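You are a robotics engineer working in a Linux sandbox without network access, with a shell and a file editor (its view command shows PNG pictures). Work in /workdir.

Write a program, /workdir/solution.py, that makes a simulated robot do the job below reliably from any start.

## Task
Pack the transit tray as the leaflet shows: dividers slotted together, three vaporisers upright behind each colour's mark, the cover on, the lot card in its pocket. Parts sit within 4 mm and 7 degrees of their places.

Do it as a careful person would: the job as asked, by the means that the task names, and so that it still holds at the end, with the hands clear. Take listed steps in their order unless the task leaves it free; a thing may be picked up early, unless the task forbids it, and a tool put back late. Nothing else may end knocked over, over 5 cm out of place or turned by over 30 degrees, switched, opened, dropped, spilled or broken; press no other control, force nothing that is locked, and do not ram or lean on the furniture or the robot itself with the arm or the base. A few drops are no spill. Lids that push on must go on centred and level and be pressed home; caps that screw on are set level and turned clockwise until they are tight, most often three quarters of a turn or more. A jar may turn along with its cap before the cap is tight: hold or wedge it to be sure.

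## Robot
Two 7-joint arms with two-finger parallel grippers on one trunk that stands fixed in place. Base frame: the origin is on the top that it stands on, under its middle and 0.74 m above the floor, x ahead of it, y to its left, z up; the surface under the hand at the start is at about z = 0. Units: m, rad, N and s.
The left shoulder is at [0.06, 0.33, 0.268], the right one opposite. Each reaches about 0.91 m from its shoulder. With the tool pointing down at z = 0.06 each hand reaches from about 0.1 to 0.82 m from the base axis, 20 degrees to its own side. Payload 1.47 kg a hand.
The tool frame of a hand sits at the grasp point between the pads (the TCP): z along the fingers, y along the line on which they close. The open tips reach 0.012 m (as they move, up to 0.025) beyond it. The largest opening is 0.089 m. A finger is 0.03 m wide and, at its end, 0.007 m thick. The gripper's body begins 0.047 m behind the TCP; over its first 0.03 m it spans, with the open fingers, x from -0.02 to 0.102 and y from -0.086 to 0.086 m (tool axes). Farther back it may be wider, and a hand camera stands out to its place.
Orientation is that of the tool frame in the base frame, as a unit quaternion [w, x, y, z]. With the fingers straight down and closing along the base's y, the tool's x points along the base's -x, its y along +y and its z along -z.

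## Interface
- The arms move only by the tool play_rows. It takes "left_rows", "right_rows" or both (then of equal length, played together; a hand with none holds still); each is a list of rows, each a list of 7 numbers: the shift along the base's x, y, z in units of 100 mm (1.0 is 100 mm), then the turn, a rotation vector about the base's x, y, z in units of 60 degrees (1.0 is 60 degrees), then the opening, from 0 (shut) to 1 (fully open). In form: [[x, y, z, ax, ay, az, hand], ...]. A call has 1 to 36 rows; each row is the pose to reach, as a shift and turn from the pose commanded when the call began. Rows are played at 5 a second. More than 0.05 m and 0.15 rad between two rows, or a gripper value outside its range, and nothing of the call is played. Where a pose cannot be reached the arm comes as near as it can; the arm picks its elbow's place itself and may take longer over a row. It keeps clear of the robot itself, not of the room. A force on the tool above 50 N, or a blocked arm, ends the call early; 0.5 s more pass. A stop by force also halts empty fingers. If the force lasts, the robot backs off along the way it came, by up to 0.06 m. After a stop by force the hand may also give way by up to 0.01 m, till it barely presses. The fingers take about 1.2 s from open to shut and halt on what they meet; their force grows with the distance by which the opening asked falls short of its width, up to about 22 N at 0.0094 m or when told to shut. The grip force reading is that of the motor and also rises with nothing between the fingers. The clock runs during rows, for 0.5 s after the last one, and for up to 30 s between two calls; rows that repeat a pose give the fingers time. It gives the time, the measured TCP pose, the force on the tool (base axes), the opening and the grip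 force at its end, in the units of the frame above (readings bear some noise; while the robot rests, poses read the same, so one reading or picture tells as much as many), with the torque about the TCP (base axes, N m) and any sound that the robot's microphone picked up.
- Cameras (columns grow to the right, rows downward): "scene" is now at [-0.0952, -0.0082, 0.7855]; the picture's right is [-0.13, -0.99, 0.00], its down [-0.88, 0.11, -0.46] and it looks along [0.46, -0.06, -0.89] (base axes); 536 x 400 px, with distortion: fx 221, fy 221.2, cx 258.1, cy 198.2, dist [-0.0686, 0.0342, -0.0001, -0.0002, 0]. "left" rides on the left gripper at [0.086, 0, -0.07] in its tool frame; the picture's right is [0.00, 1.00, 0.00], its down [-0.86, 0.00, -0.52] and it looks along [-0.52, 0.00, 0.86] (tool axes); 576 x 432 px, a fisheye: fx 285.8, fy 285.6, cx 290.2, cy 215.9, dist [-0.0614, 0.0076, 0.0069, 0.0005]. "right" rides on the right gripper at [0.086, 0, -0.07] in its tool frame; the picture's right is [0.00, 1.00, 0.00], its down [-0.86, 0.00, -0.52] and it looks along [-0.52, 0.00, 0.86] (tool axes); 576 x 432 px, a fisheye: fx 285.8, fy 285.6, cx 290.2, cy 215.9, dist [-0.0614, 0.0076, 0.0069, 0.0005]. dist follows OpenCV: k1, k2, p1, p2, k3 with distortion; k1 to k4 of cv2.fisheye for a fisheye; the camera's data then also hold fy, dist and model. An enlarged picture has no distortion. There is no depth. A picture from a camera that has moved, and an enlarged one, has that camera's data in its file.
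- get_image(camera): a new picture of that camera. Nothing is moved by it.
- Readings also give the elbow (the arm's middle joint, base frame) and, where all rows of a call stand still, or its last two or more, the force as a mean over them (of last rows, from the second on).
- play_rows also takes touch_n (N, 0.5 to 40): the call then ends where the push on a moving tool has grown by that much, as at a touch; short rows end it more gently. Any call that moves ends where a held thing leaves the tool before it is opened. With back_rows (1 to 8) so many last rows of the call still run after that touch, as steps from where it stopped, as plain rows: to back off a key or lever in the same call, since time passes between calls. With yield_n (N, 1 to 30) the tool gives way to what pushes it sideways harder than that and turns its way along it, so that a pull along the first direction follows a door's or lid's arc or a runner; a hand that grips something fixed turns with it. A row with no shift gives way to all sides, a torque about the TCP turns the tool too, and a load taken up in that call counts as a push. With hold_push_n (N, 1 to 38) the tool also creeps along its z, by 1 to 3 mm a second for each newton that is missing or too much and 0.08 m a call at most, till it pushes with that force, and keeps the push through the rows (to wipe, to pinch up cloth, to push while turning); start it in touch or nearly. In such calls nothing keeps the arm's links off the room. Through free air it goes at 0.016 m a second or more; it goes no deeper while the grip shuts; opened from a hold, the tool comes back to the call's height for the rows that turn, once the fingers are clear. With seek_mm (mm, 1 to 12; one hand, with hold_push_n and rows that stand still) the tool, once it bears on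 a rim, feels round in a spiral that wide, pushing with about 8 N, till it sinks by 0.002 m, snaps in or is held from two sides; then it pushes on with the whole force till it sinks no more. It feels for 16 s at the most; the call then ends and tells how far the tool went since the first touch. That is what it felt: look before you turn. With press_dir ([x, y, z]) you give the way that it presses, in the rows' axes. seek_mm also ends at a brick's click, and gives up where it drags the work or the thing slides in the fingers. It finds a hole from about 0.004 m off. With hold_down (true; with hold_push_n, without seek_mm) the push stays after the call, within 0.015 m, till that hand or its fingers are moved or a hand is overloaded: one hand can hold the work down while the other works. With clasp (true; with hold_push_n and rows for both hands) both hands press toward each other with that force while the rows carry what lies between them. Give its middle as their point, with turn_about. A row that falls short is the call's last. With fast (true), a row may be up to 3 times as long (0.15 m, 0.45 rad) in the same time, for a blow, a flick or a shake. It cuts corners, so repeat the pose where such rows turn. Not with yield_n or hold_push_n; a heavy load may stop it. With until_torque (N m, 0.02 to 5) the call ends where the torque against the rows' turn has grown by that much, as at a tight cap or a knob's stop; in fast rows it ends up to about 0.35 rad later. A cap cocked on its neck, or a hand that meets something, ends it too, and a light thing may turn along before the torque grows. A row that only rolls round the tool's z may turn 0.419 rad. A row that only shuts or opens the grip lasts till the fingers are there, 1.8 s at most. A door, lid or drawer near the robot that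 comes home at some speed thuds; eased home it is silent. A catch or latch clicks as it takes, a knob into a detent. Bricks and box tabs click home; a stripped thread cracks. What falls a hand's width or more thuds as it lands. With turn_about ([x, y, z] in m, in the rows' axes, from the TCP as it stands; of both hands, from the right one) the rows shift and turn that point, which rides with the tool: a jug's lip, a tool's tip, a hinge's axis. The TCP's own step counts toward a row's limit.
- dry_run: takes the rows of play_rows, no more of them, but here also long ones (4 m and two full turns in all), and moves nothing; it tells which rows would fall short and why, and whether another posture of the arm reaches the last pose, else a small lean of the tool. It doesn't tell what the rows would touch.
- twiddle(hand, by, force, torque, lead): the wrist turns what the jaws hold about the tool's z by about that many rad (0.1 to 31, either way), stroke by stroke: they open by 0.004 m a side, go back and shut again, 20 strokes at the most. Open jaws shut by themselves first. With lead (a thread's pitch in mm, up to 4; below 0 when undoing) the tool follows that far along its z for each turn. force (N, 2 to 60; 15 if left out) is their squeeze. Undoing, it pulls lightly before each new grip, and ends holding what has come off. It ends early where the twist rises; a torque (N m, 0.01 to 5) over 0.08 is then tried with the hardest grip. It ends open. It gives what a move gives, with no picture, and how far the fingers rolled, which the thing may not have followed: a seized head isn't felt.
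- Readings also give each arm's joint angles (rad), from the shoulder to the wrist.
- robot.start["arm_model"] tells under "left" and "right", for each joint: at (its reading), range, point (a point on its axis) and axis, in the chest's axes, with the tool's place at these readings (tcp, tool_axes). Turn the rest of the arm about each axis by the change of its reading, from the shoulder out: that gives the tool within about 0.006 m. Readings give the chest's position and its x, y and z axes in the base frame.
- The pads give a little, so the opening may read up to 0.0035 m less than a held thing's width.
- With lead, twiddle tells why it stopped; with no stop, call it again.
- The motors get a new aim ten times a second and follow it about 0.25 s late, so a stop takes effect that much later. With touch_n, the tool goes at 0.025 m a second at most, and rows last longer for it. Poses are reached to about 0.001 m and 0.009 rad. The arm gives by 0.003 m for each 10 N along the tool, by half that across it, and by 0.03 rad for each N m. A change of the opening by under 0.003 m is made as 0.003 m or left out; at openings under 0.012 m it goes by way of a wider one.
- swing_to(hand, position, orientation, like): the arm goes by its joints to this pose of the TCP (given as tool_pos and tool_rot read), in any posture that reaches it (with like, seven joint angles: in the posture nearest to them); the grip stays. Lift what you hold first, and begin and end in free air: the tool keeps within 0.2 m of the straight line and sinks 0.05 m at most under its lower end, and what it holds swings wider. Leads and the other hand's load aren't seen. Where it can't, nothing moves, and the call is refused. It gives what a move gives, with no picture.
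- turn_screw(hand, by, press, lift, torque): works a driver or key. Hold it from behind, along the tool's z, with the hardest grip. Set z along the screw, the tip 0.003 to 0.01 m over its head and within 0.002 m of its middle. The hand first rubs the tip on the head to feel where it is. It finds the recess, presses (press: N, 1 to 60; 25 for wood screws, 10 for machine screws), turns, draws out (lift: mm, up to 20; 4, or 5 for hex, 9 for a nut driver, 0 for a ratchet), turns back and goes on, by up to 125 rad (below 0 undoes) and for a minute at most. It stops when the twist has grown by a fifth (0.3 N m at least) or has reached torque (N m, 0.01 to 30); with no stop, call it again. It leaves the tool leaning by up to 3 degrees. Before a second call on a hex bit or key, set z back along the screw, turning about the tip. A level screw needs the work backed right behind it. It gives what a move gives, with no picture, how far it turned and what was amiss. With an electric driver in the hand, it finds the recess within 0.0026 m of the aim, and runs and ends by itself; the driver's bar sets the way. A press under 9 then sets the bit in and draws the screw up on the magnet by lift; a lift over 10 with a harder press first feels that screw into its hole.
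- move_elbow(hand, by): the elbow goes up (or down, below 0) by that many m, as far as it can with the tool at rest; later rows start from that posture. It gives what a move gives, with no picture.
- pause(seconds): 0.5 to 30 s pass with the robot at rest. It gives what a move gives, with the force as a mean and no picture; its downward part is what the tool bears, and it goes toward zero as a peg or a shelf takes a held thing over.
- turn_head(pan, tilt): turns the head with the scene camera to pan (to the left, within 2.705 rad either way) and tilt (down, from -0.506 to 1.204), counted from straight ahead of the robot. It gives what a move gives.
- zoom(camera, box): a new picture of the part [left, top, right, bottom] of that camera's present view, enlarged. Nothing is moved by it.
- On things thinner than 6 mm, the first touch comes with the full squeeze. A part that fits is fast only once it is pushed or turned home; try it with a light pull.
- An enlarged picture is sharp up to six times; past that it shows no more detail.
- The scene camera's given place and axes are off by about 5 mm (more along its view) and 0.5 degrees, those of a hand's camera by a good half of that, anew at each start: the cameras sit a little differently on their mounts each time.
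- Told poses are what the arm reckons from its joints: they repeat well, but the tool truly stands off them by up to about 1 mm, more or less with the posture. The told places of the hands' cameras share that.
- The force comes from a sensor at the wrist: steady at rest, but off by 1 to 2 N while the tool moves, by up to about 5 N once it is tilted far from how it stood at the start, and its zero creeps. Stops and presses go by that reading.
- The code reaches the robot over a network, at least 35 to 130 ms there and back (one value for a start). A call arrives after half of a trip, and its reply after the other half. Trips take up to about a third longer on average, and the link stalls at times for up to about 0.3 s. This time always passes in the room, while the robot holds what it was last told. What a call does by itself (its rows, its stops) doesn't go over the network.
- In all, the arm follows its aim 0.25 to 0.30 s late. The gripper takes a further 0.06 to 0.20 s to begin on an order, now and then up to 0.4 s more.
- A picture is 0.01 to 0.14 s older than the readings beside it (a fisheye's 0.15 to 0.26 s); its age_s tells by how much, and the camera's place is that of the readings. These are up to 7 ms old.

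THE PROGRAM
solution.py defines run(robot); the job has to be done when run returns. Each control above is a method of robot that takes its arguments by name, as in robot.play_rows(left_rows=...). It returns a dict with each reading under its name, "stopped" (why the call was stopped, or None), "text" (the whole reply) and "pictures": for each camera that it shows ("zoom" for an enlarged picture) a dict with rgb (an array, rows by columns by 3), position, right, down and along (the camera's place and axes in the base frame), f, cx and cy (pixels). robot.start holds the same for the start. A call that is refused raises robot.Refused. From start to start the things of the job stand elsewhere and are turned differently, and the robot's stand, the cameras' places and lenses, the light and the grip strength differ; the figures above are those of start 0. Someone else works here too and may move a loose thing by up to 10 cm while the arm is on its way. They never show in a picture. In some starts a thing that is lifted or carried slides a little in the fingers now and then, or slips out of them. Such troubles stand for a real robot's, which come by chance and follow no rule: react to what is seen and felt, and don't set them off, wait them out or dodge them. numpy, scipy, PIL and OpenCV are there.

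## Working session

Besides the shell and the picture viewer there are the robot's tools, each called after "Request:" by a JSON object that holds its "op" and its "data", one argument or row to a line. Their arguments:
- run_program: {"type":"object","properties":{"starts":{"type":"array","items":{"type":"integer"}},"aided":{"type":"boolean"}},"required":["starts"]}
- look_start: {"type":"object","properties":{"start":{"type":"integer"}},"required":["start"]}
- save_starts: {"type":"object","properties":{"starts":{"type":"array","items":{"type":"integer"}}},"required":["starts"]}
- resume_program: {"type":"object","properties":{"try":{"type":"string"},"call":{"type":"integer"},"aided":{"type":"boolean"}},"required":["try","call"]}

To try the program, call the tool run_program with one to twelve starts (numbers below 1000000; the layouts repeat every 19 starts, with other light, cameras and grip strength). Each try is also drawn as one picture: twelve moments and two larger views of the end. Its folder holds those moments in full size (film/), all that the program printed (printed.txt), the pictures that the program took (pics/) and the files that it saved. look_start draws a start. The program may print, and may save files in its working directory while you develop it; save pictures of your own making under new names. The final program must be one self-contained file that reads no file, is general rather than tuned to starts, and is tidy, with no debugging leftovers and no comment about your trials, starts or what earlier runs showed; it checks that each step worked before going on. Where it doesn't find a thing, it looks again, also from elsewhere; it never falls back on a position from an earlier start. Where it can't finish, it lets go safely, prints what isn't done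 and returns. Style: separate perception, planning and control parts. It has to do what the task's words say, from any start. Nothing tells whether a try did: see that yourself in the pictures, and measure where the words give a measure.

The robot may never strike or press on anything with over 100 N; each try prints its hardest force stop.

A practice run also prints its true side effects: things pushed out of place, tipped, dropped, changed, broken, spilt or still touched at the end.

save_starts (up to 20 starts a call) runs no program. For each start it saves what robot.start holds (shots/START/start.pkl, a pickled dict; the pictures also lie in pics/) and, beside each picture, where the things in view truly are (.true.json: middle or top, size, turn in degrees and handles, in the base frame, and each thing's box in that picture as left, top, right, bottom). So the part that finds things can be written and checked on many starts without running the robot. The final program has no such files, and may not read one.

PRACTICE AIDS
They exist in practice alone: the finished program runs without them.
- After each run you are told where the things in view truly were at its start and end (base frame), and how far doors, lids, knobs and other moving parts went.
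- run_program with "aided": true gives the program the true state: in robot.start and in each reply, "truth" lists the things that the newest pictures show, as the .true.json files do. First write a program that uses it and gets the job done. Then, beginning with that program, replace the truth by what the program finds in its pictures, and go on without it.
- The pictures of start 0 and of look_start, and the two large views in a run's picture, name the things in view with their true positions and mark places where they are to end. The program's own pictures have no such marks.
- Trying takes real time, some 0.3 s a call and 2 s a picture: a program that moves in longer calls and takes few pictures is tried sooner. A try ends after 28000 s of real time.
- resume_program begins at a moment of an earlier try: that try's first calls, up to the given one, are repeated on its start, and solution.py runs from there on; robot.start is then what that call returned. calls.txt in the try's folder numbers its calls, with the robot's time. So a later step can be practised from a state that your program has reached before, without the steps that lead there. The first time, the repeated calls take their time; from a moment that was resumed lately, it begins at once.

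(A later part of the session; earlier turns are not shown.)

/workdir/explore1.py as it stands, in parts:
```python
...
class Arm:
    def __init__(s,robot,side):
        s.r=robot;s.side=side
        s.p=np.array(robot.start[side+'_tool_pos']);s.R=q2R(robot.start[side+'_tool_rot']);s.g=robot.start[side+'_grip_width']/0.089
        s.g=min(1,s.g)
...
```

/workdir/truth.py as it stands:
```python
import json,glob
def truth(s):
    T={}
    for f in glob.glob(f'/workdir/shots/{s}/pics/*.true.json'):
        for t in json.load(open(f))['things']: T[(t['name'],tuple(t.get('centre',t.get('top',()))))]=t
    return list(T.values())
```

```bash
mkdir -p /workdir/src && cd /workdir && cat > src/a_head.py <<'E'
"""Packs the transit tray: dividers, vaporisers, cover and lot card.

Lengths are in millimetres and angles in radians; poses are 4 x 4 matrices in
the robot's base frame. The frame of a part sits in the middle of its
underside, with x along its long side and z up. The frame of the tray has x
towards the card pocket; its colour marks are on the -y wall.
"""
import itertools
from collections import namedtuple
from dataclasses import dataclass

import cv2
import numpy as np
from scipy.spatial.transform import Rotation


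# =============================================================================
# Geometry
# =============================================================================

def shift(x=0.0, y=0.0, z=0.0):
    pose = np.eye(4)
    pose[:3, 3] = x, y, z
    return pose


def turn(x=0.0, y=0.0, z=0.0):
    """The pose that turns by a rotation vector."""
    pose = np.eye(4)
    pose[:3, :3] = cv2.Rodrigues(np.array([x, y, z], float))[0]
    return pose


def nudge(twist):
    """The pose for a shift (three numbers) and a rotation vector (three more)."""
    return shift(*twist[:3]) @ turn(*twist[3:])


def on_table(x, y, yaw, z=0.0):
    return shift(x, y, z) @ turn(z=yaw)


def inverse(pose):
    return np.linalg.inv(pose)


def moved(pose, points):
    return np.asarray(points, float) @ pose[:3, :3].T + pose[:3, 3]


def heading(pose):
    return np.arctan2(pose[1, 0], pose[0, 0])


def wrap(angle):
    return (angle + np.pi) % (2 * np.pi) - np.pi


def rotation_between(start, end):
    """The rotation vector, in base axes, that turns one pose into another."""
    return Rotation.from_matrix(end[:3, :3] @ start[:3, :3].T).as_rotvec()


def distance(a, b):
    return np.linalg.norm(a[:3, 3] - b[:3, 3])


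def ramp(value, low, high):
    return np.clip((value - low) / (high - low), 0.0, 1.0)


class Box(namedtuple("Box", "pose low high")):
    """A solid block between two corners in the frame of a pose."""

    def at(self, pose):
        return Box(pose @ self.pose, self.low, self.high)

    def lattice(self, count=2):
        axes = [np.linspace(a, b, count) for a, b in zip(self.low, self.high)]
        return moved(self.pose, list(itertools.product(*axes)))

    def gap(self, points):
        """The distance of each point from the block, negative inside it."""
        local = moved(inverse(self.pose), points)
        beyond = np.maximum(self.low - local, local - self.high)
        return np.linalg.norm(np.maximum(beyond, 0), axis=1) + np.minimum(beyond.max(1), 0)

    def hides(self, points, eye):
        back = inverse(self.pose)
        local = moved(back, points)
        ray = moved(back, eye) - local
        ray[ray == 0] = 1e-9
        first, second = (self.low - local) / ray, (self.high - local) / ray
        enter, leave = np.minimum(first, second).max(1), np.maximum(first, second).min(1)
        return (enter < leave) & (leave > 0) & (enter < 1)


def block(x, y, z):
    """A Box from three ranges; a single number stands for a range about zero."""
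    ranges = np.array([(-r, r) if np.isscalar(r) else r for r in (x, y, z)], float)
    return Box(np.eye(4), ranges[:, 0], ranges[:, 1])


def hidden(points, eye, boxes):
    out = np.zeros(len(points), bool)
    for box in boxes:
        out |= box.hides(points, eye)
    return out


E
cat > src/b_shapes.py <<'E'
# =============================================================================
# The things of the job and the hand
# =============================================================================

PITCH_X, PITCH_Y = 42.6, 28.6           # of the tray's cells
FLOOR, LEDGE, RIM = 3.5, 23.4, 37.8     # heights of the tray
POCKET_X, POCKET_TOP = 103.5, 21.6
RACK_FLOOR, RACK_PITCH = 3.9, 24.0
COLOURS = ("pink", "orange", "white", "teal")

FINGERTIP = 24.7                        # beyond the TCP, at narrow openings
FULL_OPENING = 88.8
POINT_DOWN = turn(x=np.pi)              # tool z down, hand camera towards +x
CAMERA_MOUNT = shift(86.0, 0.0, -70.0) @ turn(y=-0.5439) @ turn(z=np.pi / 2)


class Shape:
    """The edges of a rigid thing as sample points, and the blocks that fill it."""

    def __init__(self):
        self.points, self.tangents, self.facing = (np.zeros((0, 3)) for _ in range(3))
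        self.columns, self.solids = [], []

    def add(self, points, tangents, facing):
        self.points = np.vstack([self.points, points])
        self.tangents = np.vstack([self.tangents, np.broadcast_to(tangents, points.shape)])
        self.facing = np.vstack([self.facing, np.broadcast_to(facing, points.shape)])

    def line(self, start, end, step=4.0, facing=(0, 0, 0)):
        """A straight edge; with facing, it shows only from that side."""
        start, span = np.array(start, float), np.subtract(end, start)
        count = max(1, round(np.linalg.norm(span) / step))
        self.add(start + np.outer((np.arange(count) + 0.5) / count, span),
                 span / np.linalg.norm(span), facing)

    def frame(self, x, y, z, corner, step=4.0):
        """The four straight sides of a level rectangle."""
        (x0, x1), (y0, y1) = x, y
        for side in (y0, y1):
            self.line((x0 + corner, side, z), (x1 - corner, side, z), step)
        for side in (x0, x1):
            self.line((side, y0 + corner, z), (side, y1 - corner, z), step / 2)

    def ring(self, a, b, radius, z, slope, step=1.5):
        """A level rounded rectangle under a face whose normal rises by slope."""
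        points, normals = rounded_outline(a, b, radius, step)
        self.add(np.c_[points, np.full(len(points), z)],
                 np.c_[-normals[:, 1], normals[:, 0], np.zeros(len(points))],
                 np.c_[normals * np.cos(slope), np.full(len(points), np.sin(slope))])

    def column(self, a, b, radius, z0, z1, step=2.0):
        """An upright rounded prism, whose outline depends on where it is seen from."""
        self.columns.append((rounded_outline(a, b, radius, 0.3)[0], np.arange(z0, z1, step)))

    def include(self, other, pose, every=1):
        spin = pose[:3, :3].T
        self.add(moved(pose, other.points[::every]), other.tangents[::every] @ spin,
                 other.facing[::every] @ spin)
        self.solids += [solid.at(pose) for solid in other.solids]

    def seen_from(self, eye):
        """The edge points that show from a place in the thing's frame, with tangents."""
        shows = ((eye - self.points) * self.facing).sum(1) >= 0
        points, tangents = [self.points[shows]], [self.tangents[shows]]
        for outline, heights in self.columns:
            ray = outline - eye[:2]
            bearing = np.arctan2(ray[:, 0] * eye[1] - ray[:, 1] * eye[0], -ray @ eye[:2])
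            if np.ptp(bearing) < 2.0:
                for limb in outline[[bearing.argmin(), bearing.argmax()]]:
                    points.append(np.c_[np.tile(limb, (len(heights), 1)), heights])
                    tangents.append(np.tile([0.0, 0.0, 1.0], (len(heights), 1)))
        points, tangents = np.vstack(points), np.vstack(tangents)
        ray = eye - points
        ray /= np.linalg.norm(ray, axis=1, keepdims=True)
        shows = ~hidden(points + 0.3 * ray, eye, self.solids) & (abs((ray * tangents).sum(1)) < 0.97)
        return points[shows], tangents[shows]


def rounded_outline(a, b, radius, step):
    """Points round a rounded rectangle and their outward normals."""
    points, normals = [], []
    for quarter, (sx, sy) in enumerate([(1, 1), (-1, 1), (-1, -1), (1, -1)]):
        centre = np.array([sx * (a - radius), sy * (b - radius)])
        count = max(1, round(radius * np.pi / 2 / step))
        for angle in (quarter + (np.arange(count) + 0.5) / count) * np.pi / 2:
            normals.append(np.array([np.cos(angle), np.sin(angle)]))
            points.append(centre + radius * normals[-1])
        angle = (quarter + 1) * np.pi / 2
        normal = np.array([np.cos(angle), np.sin(angle)])
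        length = 2 * ((a, b)[quarter % 2] - radius)
        count = round(length / step)
        for along in (np.arange(count) + 0.5) * length / max(count, 1):
            normals.append(normal)
            points.append(centre + radius * normal + along * np.array([-normal[1], normal[0]]))
    return np.array(points), np.array(normals)


def between_notches(half_length, notches, half_width):
    """The stretches of an edge that its notches leave."""
    ends = [-half_length] + [n + s * half_width for n in notches for s in (-1, 1)] + [half_length]
    return list(zip(ends[::2], ends[1::2]))


def tray_shape():
    shape = Shape()
    x, y, wall = 83.9, 41.6, 7.0
    grooves_x, grooves_y = (-PITCH_X, 0.0, PITCH_X), (-PITCH_Y / 2, PITCH_Y / 2)
    for side in (-1, 1):
        for z in (RIM, FLOOR):
            for a, b in between_notches(x - 1.5, grooves_x, 5.0):
                shape.line((a, side * y, z), (b, side * y, z), 6.0)
            for a, b in between_notches(y - 1.5, grooves_y, 5.0):
                shape.line((side * x, a, z), (side * x, b, z), 3.0)
        for edge in (-1.7, 1.7):
            for groove in grooves_x:
                shape.line((groove + edge, side * y, 8), (groove + edge, side * y, 34), 6.0)
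            for groove in grooves_y:
                shape.line((side * x, groove + edge, 8), (side * x, groove + edge, 34), 6.0)
    shape.frame((-x - wall, x + wall), (-y - wall, y + wall), RIM, 4.0, 6.0)
    for z in (0.0, LEDGE):
        shape.frame((-96.5, 96.5), (-54.2, 54.2), z, 6.0)
    shape.frame((96.5, 110.5), (-36.1, 36.1), POCKET_TOP, 3.0)
    shape.line((110.5, -33, 0), (110.5, 33, 0), 2.0)
    for side in (-1, 1):
        shape.solids += [
            block(sorted((side * (x + 0.3), side * 91.0)), 48.7, (-5, RIM - 0.3)),
            block(91.0, sorted((side * (y + 0.3), side * 48.7)), (-5, RIM - 0.3)),
            block(sorted((side * (x + 0.3), side * 96.2)), 53.9, (-5, LEDGE - 0.3)),
            block(96.2, sorted((side * (y + 0.3), side * 53.9)), (-5, LEDGE - 0.3))]
    shape.solids += [block(90.0, 50.0, (-5, FLOOR - 0.3)),
                     block((96.0, 110.2), 35.8, (-5, POCKET_TOP - 0.3))]
    return shape


def plate_shape(length, thickness, height, slots=()):
    shape = Shape()
    x, y = length / 2, thickness / 2
    for side in (-1, 1):
        for a, b in between_notches(x - 1.0, slots, 4.0):
            shape.line((a, side * y, height), (b, side * y, height), 3.0)
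        shape.line((side * x, -0.8, height), (side * x, 0.8, height), 0.4)
        shape.line((side * (x - 2), -y, 0), (side * 30, -y, 0), facing=(0, -1, 0))
        shape.line((side * (x - 2), y, 0), (side * 30, y, 0), facing=(0, 1, 0))
        for face in (-y, y):
            shape.line((side * x, face, 4), (side * x, face, height - 1), 1.5)
            for slot in slots:
                shape.line((slot + side * 1.7, face, 26), (slot + side * 1.7, face, height - 3),
                           2.5, facing=(0, face, 0))
    shape.solids = [block(x - 0.1, y - 0.1, (0.1, height - 0.1))]
    return shape


def vaporiser_shape():
    shape = Shape()
    up = np.pi / 2
    shape.ring(4.05, 1.45, 1.44, 109.3, up, 0.6)        # the slot in the mouthpiece
    shape.ring(10.0, 4.0, 3.5, 109.3, up)
    shape.ring(11.3, 5.3, 5.0, 97.5, 0.0)
    shape.ring(19.0, 12.0, 9.0, 91.0, 0.8)
    for z in (71.5, 77.0):                              # the band
        shape.ring(19.0, 12.0, 9.0, z, 0.0)
    shape.ring(19.0, 12.0, 9.0, 0.8, 0.0)
    shape.column(19.0, 12.0, 9.0, 6.0, 90.0, 3.0)
    shape.column(11.3, 5.3, 5.0, 99.0, 107.5, 1.5)
    shape.solids = [block(18.6, 5.0, (0.5, 90.5)), block(12.0, 11.6, (0.5, 90.5)),
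                    block(16.1, 9.1, (0.5, 90.5)), block(9.5, 3.8, (90, 109.0))]
    return shape


def cover_shape():
    shape = Shape()
    shape.frame((-95.5, 95.5), (-53.2, 53.2), 95.7, 5.0)
    for side in (-1, 1):
        shape.line((-90, side * 53.2, 0), (90, side * 53.2, 0), facing=(0, side, 0))
        shape.line((side * 95.5, -48, 0), (side * 95.5, 48, 0), facing=(side, 0, 0))
    shape.ring(28.0, 7.5, 6.0, 119.3, np.pi / 2)        # the handle
    shape.ring(28.0, 7.5, 6.0, 95.7, 0.0)
    shape.column(28.0, 7.5, 6.0, 98.0, 117.0)
    shape.solids = [block(26.0, 5.5, (95.7, 119.0))]
    return shape


# half: half the size along x and y; grip_z: the height of the fingertips on
# the part; width: its thickness there.
Kind = namedtuple("Kind", "name shape half height grip_z width")
LONG = Kind("long divider", plate_shape(175.8, 2.6, 46.0, (-PITCH_X, 0.0, PITCH_X)),
            (87.9, 1.3), 46.0, 32.0, 2.6)
SHORT = Kind("short divider", plate_shape(91.2, 2.6, 46.0), (45.6, 1.3), 46.0, 33.0, 2.6)
CARD = Kind("lot card", plate_shape(60.0, 2.4, 52.0), (30.0, 1.2), 52.0, 45.0, 2.4)
VAPORISER = Kind("vaporiser", vaporiser_shape(), (19.0, 12.0), 109.3, 99.0, 10.6)
COVER = Kind("cover", cover_shape(), (95.5, 53.2), 119.3, 100.0, 15.0)
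TRAY = tray_shape()
RACK_ORDER = (LONG, LONG, SHORT, SHORT, SHORT, CARD)


def bulk(kind, margin=0.0):
    """Blocks that enclose a part."""
    x, y = kind.half[0] + margin, kind.half[1] + margin
    if kind is VAPORISER:
        return [block(x, y, (0, 94.0 + margin)), block(11.3 + margin, 5.3 + margin, (90, 109.3 + margin))]
    if kind is COVER:
        return [block(x, y, (0, 95.7 + margin)), block(28 + margin, 7.5 + margin, (90, 119.3 + margin))]
    return [block(x, y, (0, kind.height + margin))]


def hand_blocks(opening):
    """Blocks that enclose the fingers, their links and the palm, in the tool frame."""
    gap = opening / 2
    tip = FINGERTIP - max(0.0, opening - 45.0) * 0.29
    blocks = [block(24.0, 52.0, (-77, -46))]
    for side in (-1, 1):
        blocks += [block(16.5, sorted((side * gap, side * (gap + 7))), (tip - 43, tip + 0.7)),
                   block(11.0, sorted((side * gap, side * (gap + 13.5))), (tip - 43, tip - 7)),
                   block(11.0, sorted((side * (gap - 1), side * (gap + 20))), (-50, tip - 41)),
                   block(11.0, sorted((side * gap, side * (gap + 50))), (-75, tip - 52))]
    return blocks


WRIST_BLOCKS = [block(40.0, 54.0, (-210, -77)), block((68, 112), 20.0, (-110, -62)),
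                block((-59, -30), 22.0, (-123, -78))]


E
cat > src/c_see.py <<'E'
# =============================================================================
# Perception: pictures
# =============================================================================

class Lens:
    """The projection of a picture: a fisheye, or a pinhole for enlarged ones."""

    def __init__(self, picture):
        self.size = np.array(picture["rgb"].shape[1::-1])
        self.focal = np.array([picture["f"], picture.get("fy", picture["f"])])
        self.centre = np.array([picture["cx"], picture["cy"]])
        self.bend = picture["dist"] if picture.get("model") == "fisheye" else None

    def radius(self, angle):
        return angle * np.polyval([*self.bend[::-1], 1.0], angle * angle)

    def project(self, points):
        """The pixels of points given in the camera's frame."""
        if self.bend is None:
            scale = 1.0 / np.maximum(points[..., 2], 1e-3)
        else:
            off_axis = np.maximum(np.hypot(points[..., 0], points[..., 1]), 1e-9)
            scale = self.radius(np.minimum(np.arctan2(off_axis, points[..., 2]), 1.4)) / off_axis
        return self.centre + self.focal * points[..., :2] * scale[..., None]

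    def rays(self, pixels):
        plane = (pixels - self.centre) / self.focal
        if self.bend is None:
            return np.c_[plane, np.ones(len(plane))]
        radius = np.maximum(np.linalg.norm(plane, axis=1), 1e-9)
        angles = np.linspace(0.0, 1.4, 200)
        angle = np.interp(radius, self.radius(angles), angles)
        return np.c_[plane * (np.sin(angle) / radius)[:, None], np.cos(angle)]

    def covers(self, pixels, margin):
        inside = ((pixels > margin) & (pixels < self.size - 1 - margin)).all(-1)
        if self.bend is not None:
            inside &= np.linalg.norm(pixels - self.centre, axis=-1) < self.size[0] / 2 - 6 - margin
        return inside


def sample(image, pixels):
    """An image's values at an array of pixels with two leading axes."""
    return cv2.remap(image, pixels.astype(np.float32), None, cv2.INTER_LINEAR,
                     borderMode=cv2.BORDER_REPLICATE)


def bench_colour(rgb):
    """The colour of the green bench top in a wide picture, as a white reference."""
    pixels = rgb[:280:3, 60:-60:3].reshape(-1, 3).astype(float) + 1
    red, green, blue = np.log(pixels).T
    bench = (abs(green - red - 0.42) < 0.24) & (abs(green - blue - 0.11) < 0.13) & (pixels[:, 1] > 45)
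    return np.median(pixels[bench], axis=0) if bench.sum() > 500 else np.array([85.0, 125.0, 112.0])


class View:
    """A picture of a hand camera, with the pose of the tool that carries it."""

    def __init__(self, picture, tool, opening, mount, bench):
        self.rgb, self.lens = picture["rgb"], Lens(picture)
        self.tool, self.camera = tool, tool @ mount
        self.eye = self.camera[:3, 3]
        self.hand = [b.at(tool) for b in hand_blocks(opening)]
        self.bench = bench
        self.smooth = cv2.GaussianBlur(16 * np.sqrt(self.rgb.astype(np.float32)), (0, 0), 0.8)
        self.cache = {}

    def project(self, points):
        return self.lens.project(moved(inverse(self.camera), points))

    def colour(self, name):
        """For each pixel, how well it matches a named colour (0 to 1)."""
        if not self.cache:
            soft = cv2.GaussianBlur(self.rgb.astype(np.float32), (0, 0), 0.7)
            self.cache.update(colour_classes(soft, self.bench))
        return self.cache[name]

    def clear(self):
        """For each pixel, 1 where it shows the room and 0 where it shows the hand."""
        width, height = self.lens.size
        pixels = np.stack(np.meshgrid(np.arange(1.5, width, 4), np.arange(1.5, height, 4)), -1)
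        flat = pixels.reshape(-1, 2)
        far = moved(self.camera, 500 * self.lens.rays(flat))
        free = self.lens.covers(flat, 1) & ~hidden(far, self.eye, self.hand)
        free = cv2.erode(free.reshape(pixels.shape[:2]).astype(np.float32), np.ones((3, 3)))
        return cv2.resize(free, (width, height))


def colour_classes(rgb, bench):
    tone = np.log((rgb + 8) / (bench + 8)).astype(np.float32)
    light, red, blue = tone[..., 1], tone[..., 0] - tone[..., 1], tone[..., 2] - tone[..., 1]
    grey = ramp(np.hypot(red - 0.34, blue - 0.12), 0.24, 0.12)
    return {"pink": ramp(red, 0.48, 0.7) * ramp(blue, 0.14, 0.27),
            "orange": ramp(red, 0.62, 0.8) * ramp(blue, -0.15, -0.35),
            "teal": ramp(red, -0.15, -0.45) * ramp(blue, 0.45, 0.3) * ramp(blue, -0.15, -0.02),
            "white": grey * ramp(light, -0.35, -0.02),
            "dark": grey * ramp(light, -0.35, -0.6),
            "blue": ramp(blue, 0.33, 0.52) * ramp(red, 0.4, 0.25),
            "misty": ramp(np.hypot(red - 0.17, blue - 0.16), 0.15, 0.08),
            "brown": ramp(abs(red - 0.57), 0.3, 0.18) * ramp(blue, 0.05, -0.06),
            "yellow": ramp(abs(red - 0.38), 0.3, 0.18) * ramp(blue, -0.15, -0.35)}


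# =============================================================================
# Perception: finding things roughly, by colour
# =============================================================================

CELL = 2.5


class Plan:
    """Maps from above of where several views agree on a colour at a height."""

    def __init__(self, views, centre=(320.0, -50.0), reach=(330.0, 680.0)):
        self.views = [(view, view.clear()) for view in views]
        self.x, self.y = (np.arange(c - r, c + r, CELL) for c, r in zip(centre, reach))
        self.lookups = {}

    def lookup(self, z):
        if z not in self.lookups:
            grid = np.stack(np.meshgrid(self.x, self.y, [z], indexing="ij"), -1)[:, :, 0]
            self.lookups[z] = []
            for view, clear in self.views:
                pixels = view.project(grid).astype(np.float32)
                steep = (view.eye[2] - z) / np.linalg.norm(view.eye - grid, axis=-1)
                weight = (sample(clear, pixels) * steep ** 6).astype(np.float32)
                self.lookups[z].append((view, pixels, weight))
        return self.lookups[z]

    def layer(self, colour, heights):
        total = 0.0
        for z in heights:
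            looks = self.lookup(z)
            seen = sum(sample(view.colour(colour), pixels) * weight for view, pixels, weight in looks)
            total = total + seen / (sum(weight for _, _, weight in looks) + 0.01)
        return total / len(heights)

    def match(self, stencils, yaws, count=1, apart=30.0):
        """The best places for stencils, as (score, pose).

        Each stencil is a layer, a weight and a test that tells which points of
        the thing's own frame it covers; the last item is its reach.
        """
        best = np.full((len(self.x), len(self.y)), -9.0, np.float32)
        best_yaw = np.zeros_like(best)
        for yaw in yaws:
            score = 0.0
            for layer, weight, covers, reach in stencils:
                steps = np.arange(-int(reach / CELL), int(reach / CELL) + 1) * CELL
                dx, dy = np.meshgrid(steps, steps, indexing="ij")
                kernel = covers(dx * np.cos(yaw) + dy * np.sin(yaw),
                                dy * np.cos(yaw) - dx * np.sin(yaw)).astype(np.float32)
                score = score + cv2.filter2D(layer, -1, kernel * (weight / kernel.sum()),
                                             borderType=cv2.BORDER_CONSTANT)
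            best_yaw[score > best] = yaw
            best = np.maximum(best, score)
        found = []
        for _ in range(count):
            i, j = np.unravel_index(best.argmax(), best.shape)
            found.append((float(best[i, j]), on_table(self.x[i], self.y[j], best_yaw[i, j])))
            best[np.hypot(*np.meshgrid(self.x - self.x[i], self.y - self.y[j], indexing="ij")) < apart] = -9
        return found


def slab(a, b, x0=0.0, y0=0.0):
    """A stencil's test for a rectangle with half sides a and b."""
    return lambda x, y: ramp(abs(x - x0), a + 1.5, a - 1.5) * ramp(abs(y - y0), b + 1.5, b - 1.5)


def border(a, b, width):
    """A stencil's test for a strip round such a rectangle."""
    return lambda x, y: slab(a + width, b + width)(x, y) - slab(a, b)(x, y)


def spot_tray(plan):
    dark = plan.layer("dark", (8.0, 20.0))
    outline = lambda x, y: border(83, 41, 12)(x, y) + slab(6, 35, 103)(x, y)
    around = lambda x, y: border(100, 58, 10)(x, y) * (1 - slab(10, 40, 105)(x, y))
    return plan.match([(dark, 1.0, outline, 120), (dark, -0.8, around, 132)],
                      np.radians(np.arange(0, 360, 4)))[0]


def spot_rack(plan, first):
    """The rack, in the frame of its first slot, when it holds the parts from first on."""
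    slots = list(enumerate(RACK_ORDER))[first:]
    middle = RACK_PITCH * (first + 5) / 2
    brown, yellow = plan.layer("brown", (36.0, 46.0)), plan.layer("yellow", (36.0, 46.0, 54.0))
    card = slab(30, 2.5, 0, 5 * RACK_PITCH - middle)
    stencils = [(yellow, 0.4 if first < 5 else 1.0, card, 75)]
    if first < 5:
        strips = [slab(kind.half[0], 2.5, 0, k * RACK_PITCH - middle) for k, kind in slots[:-1]]
        ends = [slab(6, 4, side * (kind.half[0] + 10), k * RACK_PITCH - middle)
                for k, kind in slots[:-1] for side in (-1, 1)]
        stencils += [(brown, 1.0, lambda x, y: sum(s(x, y) for s in strips), 110),
                     (brown, -0.6, lambda x, y: sum(s(x, y) for s in ends), 125)]
    else:
        stencils += [(yellow, -1.0, border(33, 8, 8), 48),
                     (plan.layer("dark", (8.0,)), 0.3, slab(22, 55, 0, -62), 122)]
    score, pose = plan.match(stencils, np.radians(np.arange(0, 360, 4)))[0]
    return score, pose @ shift(y=-middle)


def spot_cover(plan, z=0.0):
    blue, misty = plan.layer("blue", (z + 100.0, z + 116.0)), plan.layer("misty", (z + 95.0,))
    return plan.match([(blue, 1.0, slab(27, 7), 32), (blue, -1.0, border(33, 13, 10), 50),
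                       (misty, 0.3, border(80, 38, 12), 108), (misty, -0.2, border(100, 58, 10), 132)],
                      np.radians(np.arange(0, 180, 4)))[0]


def spot_vaporisers(plan, colour, count):
    body = plan.layer(colour, (62.0, 84.0, 93.0))
    top = plan.layer(colour, (104.0,))
    return plan.match([(body, 0.7, slab(17, 10), 24), (top, 0.3, slab(11, 5), 16),
                       (body, -0.7, border(22, 15, 7), 40)],
                      np.radians(np.arange(0, 180, 10)), count)


# =============================================================================
# Perception: placing things exactly, by their edges
# =============================================================================

Fit = namedtuple("Fit", "pose quality")


def edge_maps(view, blur):
    """How clearly each pixel lies on an edge, for eight directions of its normal."""
    dx, dy = (cv2.Sobel(view.smooth, -1, *order, scale=0.25) for order in ((1, 0), (0, 1)))
    xx, xy, yy = (dx * dx).sum(2), (dx * dy).sum(2), (dy * dy).sum(2)
    maps = []
    for angle in np.arange(8) * np.pi / 8:
        c, s = np.cos(angle), np.sin(angle)
        across = c * c * xx + 2 * c * s * xy + s * s * yy
        strength = np.sqrt(np.maximum(across - 2 * (xx + yy - across), 0))
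        maps.append(cv2.GaussianBlur(np.tanh(strength / 14), (0, 0), max(blur, 0.5)))
    return np.array(maps)


def visible_edges(view, shape, to_camera, clutter):
    """A shape's edge points that a view shows, with their pixels, normals and scale."""
    points, tangents = shape.seen_from(inverse(to_camera)[:3, 3])
    seen = moved(to_camera, points)
    pixels = view.lens.project(seen)
    keep = view.lens.covers(pixels, 4) & (seen[:, 2] > 20)
    keep &= ~hidden(moved(view.camera, seen), view.eye, clutter)
    points, tangents, pixels, seen = points[keep], tangents[keep], pixels[keep], seen[keep]
    along = view.lens.project(moved(to_camera, points + 0.1 * tangents)) - pixels
    along /= np.linalg.norm(along, axis=1, keepdims=True) + 1e-12
    scale = view.lens.focal[0] / np.linalg.norm(seen, axis=1)
    return points, pixels, np.c_[-along[:, 1], along[:, 0]], scale


def scan(view, shape, poses, offsets, clutter, step):
    """The best of some poses, each tried at all offsets (base axes), by edge strength."""
    back = inverse(view.camera)
    offsets = np.asarray(offsets, float)
    best, maps = (-1.0, poses[0]), None
    for pose in poses:
        points, _, normals, scale = visible_edges(view, shape, back @ pose, view.hand + clutter)
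        if len(points) < 10:
            continue
        if maps is None:
            maps = edge_maps(view, 0.45 * step * np.median(scale))
        some = slice(None, None, 1 + len(points) // 260)
        bins = np.rint(np.arctan2(normals[some, 1], normals[some, 0]) * 8 / np.pi).astype(int) % 8
        pixels = view.lens.project(moved(back @ pose, points[some]) + (offsets @ back[:3, :3].T)[:, None])
        u, v = np.moveaxis(np.rint(np.clip(pixels, 0, view.lens.size - 1)).astype(int), -1, 0)
        scores = (maps[bins, v, u] * view.lens.covers(pixels, 1)).mean(1)
        if scores.max() > best[0]:
            best = scores.max(), shift(*offsets[scores.argmax()]) @ pose
    return best[1]


def nearest_edges(view, pixels, normals, reach):
    """Each pixel's offset along its normal to the clearest edge within reach, or NaN."""
    steps = np.arange(-np.ceil(reach) - 1, np.ceil(reach) + 1.1, 0.5)
    line = pixels[:, None] + steps[None, :, None] * normals[:, None]
    along = np.c_[-normals[:, 1], normals[:, 0]][:, None]
    profile = sum(sample(view.smooth, line + k * along) for k in (-2, -1, 0, 1, 2)) / 5
    slope, steps = np.linalg.norm(profile[:, 3:] - profile[:, :-3], axis=2), steps[1:-2] + 0.25
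    inner = slope[:, 1:-1]
    peak = (inner >= slope[:, :-2]) & (inner > slope[:, 2:]) & (inner > 1.6)
    merit = peak * np.sqrt(inner) * np.exp(-(steps[1:-1] / reach) ** 2)
    rows, at = np.arange(len(pixels)), merit.argmax(1) + 1
    before, top, after = (slope[rows, at + k] for k in (-1, 0, 1))
    offset = steps[at] + 0.25 * (before - after) / np.minimum(before - 2 * top + after, -1e-6)
    return np.where(merit.max(1) > 0, offset, np.nan), top


def settle(views, shape, to_camera, spread, clutter, reaches=(2.0, 1.4, 1.0, 0.7, 0.6)):
    """Adjusts parameters till a shape's edges lie on those of the pictures.

    to_camera(parameters, view) is the shape's pose in a view's camera frame
    and spread the size that each parameter is expected to have. Returns the
    parameters and, for each view, the share of edge points that agree.
    """
    spread = np.array(spread, float)
    values = np.zeros(len(spread))
    for reach in reaches:
        matches = []
        for view in views:
            points, pixels, normals, scale = visible_edges(
                view, shape, to_camera(values * spread, view), view.hand + clutter)
            if len(points) < 10:
                return values * spread, [0.0] * len(views)
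            offset, slope = nearest_edges(view, pixels, normals, max(1.8, reach * np.median(scale)))
            hit = np.isfinite(offset)
            matches.append((view, points[hit], (pixels + offset[:, None] * normals)[hit], normals[hit],
                            scale[hit], np.tanh(slope[hit] / 8), len(points)))

        def misses(trial):
            return [((view.lens.project(moved(to_camera(trial * spread, view), points)) - target)
                     * normals).sum(1) / scale for view, points, target, normals, scale, _, _ in matches]

        miss = np.concatenate(misses(values))
        slopes = np.column_stack([(np.concatenate(misses(values + 0.01 * unit)) - miss) / 0.01
                                  for unit in np.eye(len(values))])
        clarity = np.concatenate([match[5] for match in matches])
        change = np.zeros(len(values))
        for _ in range(6):
            weight = clarity / (1 + ((miss + slopes @ change) / (0.35 * reach)) ** 2) / 0.8 ** 2
            change = -np.linalg.solve(slopes.T * weight @ slopes + np.eye(len(values)),
                                      slopes.T * weight @ miss + values)
        values += change
    return values * spread, [((abs(miss) < np.maximum(0.35, 0.7 / match[4])) * match[5]).sum() / match[6]
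                             for miss, match in zip(misses(values), matches)]


def fit_standing(view, shape, guess, clutter=(), reach=10.0, swing=0.1, swing_step=0.025):
    """The pose of a thing that stands level, within reach and swing of a guess."""
    clutter, step = list(clutter), max(1.0, reach / 14)
    steps = np.arange(-int(reach / step), int(reach / step) + 1) * step
    yaws = np.arange(-int(swing / swing_step), int(swing / swing_step) + 1) * swing_step
    start = scan(view, shape, [guess @ turn(z=yaw) for yaw in yaws],
                 [(x, y, 0) for x in steps for y in steps], clutter, step)
    values, (quality,) = settle([view], shape, lambda p, v: inverse(v.camera) @ start @ on_table(*p),
                                (5.0, 5.0, 0.1), clutter)
    return Fit(start @ on_table(*values), quality)


def fit_mount(views, mount, shape, guess, clutter):
    """A camera's mount and a level thing's pose, from views at several turns of the hand."""
    def to_camera(p, view):
        return inverse(view.tool @ mount @ nudge(p[3:])) @ guess @ on_table(*p[:3])

    values, quality = settle(views, shape, to_camera, (9, 9, 0.1, 2, 2, 2, 0.004, 0.004, 0.004),
                             clutter, (4.0, 3.0, 2.0, 1.4, 1.0, 0.7, 0.6))
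    return mount @ nudge(values[3:]), Fit(guess @ on_table(*values[:3]), min(quality))


E
cat > dev.py <<'E'
import glob,pickle,sys,time,types,json,os
import numpy as np,cv2,mont
src=''.join(open(f).read() for f in sorted(glob.glob('/workdir/src/[a-y]_*.py')))
open('/workdir/core.py','w').write(src)
from core import *
np.set_printoptions(precision=2,suppress=True,linewidth=200)
def tool_of(pic,pos):
    C=np.eye(4);C[:3,:3]=Rotation.from_matrix(np.c_[pic['right'],pic['down'],pic['along']]).as_matrix()
    T=C@inverse(CAMERA_MOUNT);T[:3,3]=np.array(pos)*1e3;return T
def survey_views(s):
    return [View(p,tool_of(p,st[c+'_tool_pos']),st[c+'_grip_width']*1e3,CAMERA_MOUNT,bench_colour(p['rgb'])) for c,p,st in pickle.load(open(f'/workdir/runs/006_start{s}/log.pkl','rb'))]
def xyt(p): return np.r_[p[:2,3],np.degrees(heading(p))]
def overlay(view,items,sc=1.0,gain=1.2,text=''):
    im=cv2.resize(np.clip(view.rgb[:,:,::-1]*float(gain),0,255).astype(np.uint8),None,fx=sc,fy=sc,interpolation=cv2.INTER_CUBIC)
    for shape,pose,clutter in items:
        pts,px,nr,scale=visible_edges(view,shape,inverse(view.camera)@pose,view.hand+list(clutter))
        if not len(px): continue
        off,_=nearest_edges(view,px,nr,max(1.8,0.6*np.median(scale)))
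        for (u,v),o,s in zip((px+0.5)*sc-0.5,off,scale):
            cv2.circle(im,(int(u*16),int(v*16)),16,(0,255,0) if abs(o)<max(0.7,0.35*s) else (0,0,255),-1,cv2.LINE_AA,4)
    cv2.putText(im,text,(3,14),0,0.5,(0,255,255),1)
    return im
E
cat > t4.py <<'E'
from dev import *
from truth import truth
for s in [0,1,3,4,5,6,9,13,14,15,16,17]:
    t0=time.time();V=survey_views(s);P=Plan(V);T=truth(s)
    sc,p=spot_tray(P);t=[t for t in T if 'tray' in t['name']][0];t1=time.time()
    e=xyt(p@shift(7))-np.r_[np.array(t['centre'][:2])*1e3,t['yaw']];e[2]=(e[2]+180)%360-180
    sr,r=spot_rack(P,0);t=[t for t in T if 'card' in t['name']][0];t2=time.time()
    er=xyt(r@shift(y=120))-np.r_[np.array(t['centre'][:2])*1e3,t['yaw']];er[2]=(er[2]+180)%360-180
    s5,r5=spot_rack(P,5)
    cs,c=spot_cover(P)
    print(s,'tray %.2f'%sc,e,'rack %.2f'%sr,er,'card %.2f'%s5,xyt(r5@shift(y=120))-xyt(r@shift(y=120)),'cover %.2f'%cs,xyt(c),'t %.1f %.1f'%(t1-t0,t2-t1))
    out=[]
    for col in COLOURS:
        F=spot_vaporisers(P,col,5);tt=np.array([np.r_[np.array(t['centre'][:2])*1e3,t['yaw']] for t in T if col in t['name']])
        o=col[0]+' '+' '.join('%.2f'%a for a,_ in F)
        if len(tt):
            E=np.array([(lambda d:d[np.hypot(d[:,0],d[:,1]).argmin()])(xyt(p)-tt) for _,p in F[:3]]);E[:,2]=(E[:,2]+90)%180-90
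            o+=' (%.0fmm %.0fdeg)'%(np.hypot(E[:,0],E[:,1]).max(),abs(E[:,2]).max())
        else: o+=' rL %.0f rR %.0f'%tuple(min(np.hypot(p[0,3]-60,p[1,3]-y) for _,p in F[:3]) for y in(330,-330))
        out.append(o)
    print('    ',' | '.join(out),'%.1f'%(time.time()-t0))
E
python3 t4.py
```

```text
0 tray 0.88 [-3.26  3.5  -2.  ] rack 0.89 [-1.54  0.91 -1.  ] card 0.57 [ 0.04 -0.41  0.  ] cover 1.16 [ 280. -285.  160.] t 1.5 1.7
     p 0.80 0.65 0.55 0.37 0.32 (5mm 16deg) | o 0.69 0.66 0.65 0.45 0.35 (4mm 10deg) | w 0.74 0.70 0.66 0.62 0.62 (741mm 18deg) | t 0.79 0.76 0.69 0.40 0.22 rL 136 rR 527 7.3
1 tray 0.86 [-3.22  2.11  1.  ] rack 0.77 [0.46 2.09 2.  ] card 0.49 [ 0.04 -2.09  0.  ] cover 1.12 [ 242.5 -317.5    0. ] t 1.3 1.5
     p 0.87 0.78 0.65 0.34 0.28 (4mm 11deg) | o 0.70 0.66 0.63 0.26 0.24 (5mm 11deg) | w 0.79 0.77 0.72 0.71 0.63 (745mm 13deg) | t 0.72 0.72 0.60 0.26 0.22 rL 200 rR 468 6.6
3 tray 0.88 [-2.5  -0.94  0.  ] rack 0.88 [ 1.59 -4.58 -0.  ] card 0.60 [-1.59  4.58  0.  ] cover 1.15 [ 335.  -307.5  172. ] t 1.4 1.6
     p 0.77 0.74 0.69 0.27 0.27 (3mm 23deg) | o 0.73 0.68 0.63 0.22 0.22 (5mm 4deg) | w 0.82 0.77 0.75 0.73 0.63 (2mm 9deg) | t 0.78 0.76 0.75 0.27 0.19 rL 236 rR 481 7.2
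4 tray 0.89 [-4.24  1.    1.  ] rack 1.02 [-2.04  2.59  1.  ] card 0.74 [ 0.04 -2.09  0.  ] cover 1.16 [ 340.  -277.5  160. ] t 1.5 1.7
     p 0.86 0.80 0.64 0.40 0.31 (6mm 16deg) | o 0.75 0.59 0.58 0.44 0.44 (4mm 44deg) | w 0.79 0.77 0.71 0.71 0.68 (837mm 30deg) | t 0.76 0.72 0.69 0.37 0.19 rL 153 rR 534 7.3
5 tray 0.84 [-0.81  1.21  0.  ] rack 0.96 [1.43 0.7  0.  ] card 0.67 [1.07 1.3  0.  ] cover 1.15 [ 302.5 -310.    32. ] t 1.3 1.6
     p 0.83 0.81 0.67 0.34 0.31 (5mm 38deg) | o 0.73 0.68 0.47 0.22 0.21 (5mm 6deg) | w 0.85 0.80 0.74 0.65 0.62 (795mm 22deg) | t 0.80 0.74 0.72 0.27 0.18 rL 190 rR 482 7.0
6 tray 0.89 [-2.74  0.5   0.  ] rack 0.95 [-2.83  1.73  2.  ] card 0.63 [ 0.33 -3.73  0.  ] cover 1.15 [ 280.  -487.5    0. ] t 1.4 1.6
     p 0.77 0.66 0.58 0.40 0.25 (4mm 28deg) | o 0.71 0.69 0.64 0.27 0.14 (4mm 6deg) | w 0.75 0.74 0.72 0.68 0.65 (4mm 15deg) | t 0.74 0.70 0.69 0.29 0.20 rL 287 rR 313 7.2
9 tray 0.84 [-2.72  0.61 -1.  ] rack 0.95 [ 0.46 -2.09 -2.  ] card 0.60 [ 0.04 -0.41  0.  ] cover 1.14 [ 400. -305.   84.] t 1.3 1.6
     p 0.78 0.78 0.68 0.35 0.28 (2mm 6deg) | o 0.69 0.67 0.50 0.28 0.20 (6mm 12deg) | w 0.80 0.78 0.73 0.71 0.65 (813mm 11deg) | t 0.75 0.69 0.67 0.32 0.26 rL 165 rR 474 6.8
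13 tray 0.84 [-0.26  0.5  -1.  ] rack 0.94 [ 1.59 -0.58 -1.  ] card 0.63 [ 0.91 -0.42  0.  ] cover 1.15 [ 207.5 -480.   168. ] t 1.3 1.5
     p 0.80 0.77 0.59 0.35 0.29 (2mm 14deg) | o 0.74 0.64 0.42 0.24 0.21 (4mm 33deg) | w 0.81 0.81 0.77 0.69 0.67 (2mm 11deg) | t 0.76 0.76 0.73 0.18 0.12 rL 383 rR 315 6.8
14 tray 0.83 [-6.88  0.51 -2.  ] rack 0.92 [-4.54 -2.09 -2.  ] card 0.54 [0.04 2.09 4.  ] cover 1.16 [ 207.5 -510.    24. ] t 1.4 1.6
     p 0.73 0.72 0.59 0.39 0.26 (2mm 11deg) | o 0.72 0.70 0.48 0.20 0.16 (3mm 13deg) | w 0.74 0.72 0.71 0.70 0.62 (526mm 21deg) | t 0.76 0.73 0.73 0.15 0.14 rL 318 rR 320 7.1
15 tray 0.87 [-6.16  4.34 -2.  ] rack 1.03 [-4.28  2.02 -1.  ] card 0.73 [ 1.78 -2.02  0.  ] cover 1.18 [ 237.5 -522.5    4. ] t 1.4 1.6
     p 0.78 0.71 0.69 0.45 0.33 (5mm 29deg) | o 0.70 0.70 0.49 0.21 0.17 (6mm 8deg) | w 0.82 0.78 0.75 0.70 0.65 (5mm 11deg) | t 0.80 0.79 0.70 0.21 0.17 rL 323 rR 317 7.0
16 tray 0.87 [-0.76  0.   -0.  ] rack 0.98 [ 0.67 -4.77 -1.  ] card 0.59 [0.33 1.27 0.  ] cover 1.14 [ 232.5 -202.5  172. ] t 1.4 1.6
     p 0.86 0.77 0.74 0.34 0.32 (5mm 8deg) | o 0.88 0.73 0.66 0.21 0.17 (4mm 5deg) | w 0.80 0.74 0.72 0.71 0.66 (806mm 18deg) | t 0.83 0.74 0.66 0.28 0.21 rL 208 rR 566 6.8
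17 tray 0.85 [-2.23  1.54  2.  ] rack 0.81 [-2.04 -2.09 -2.  ] card 0.54 [-152.46  897.09   92.  ] cover 1.16 [ 335.  -537.5  172. ] t 1.2 1.5
     p 0.71 0.63 0.53 0.43 0.34 (2mm 10deg) | o 0.68 0.66 0.58 0.36 0.22 (4mm 13deg) | w 0.80 0.74 0.68 0.66 0.62 (544mm 8deg) | t 0.70 0.68 0.54 0.20 0.19 rL 401 rR 294 6.5
```

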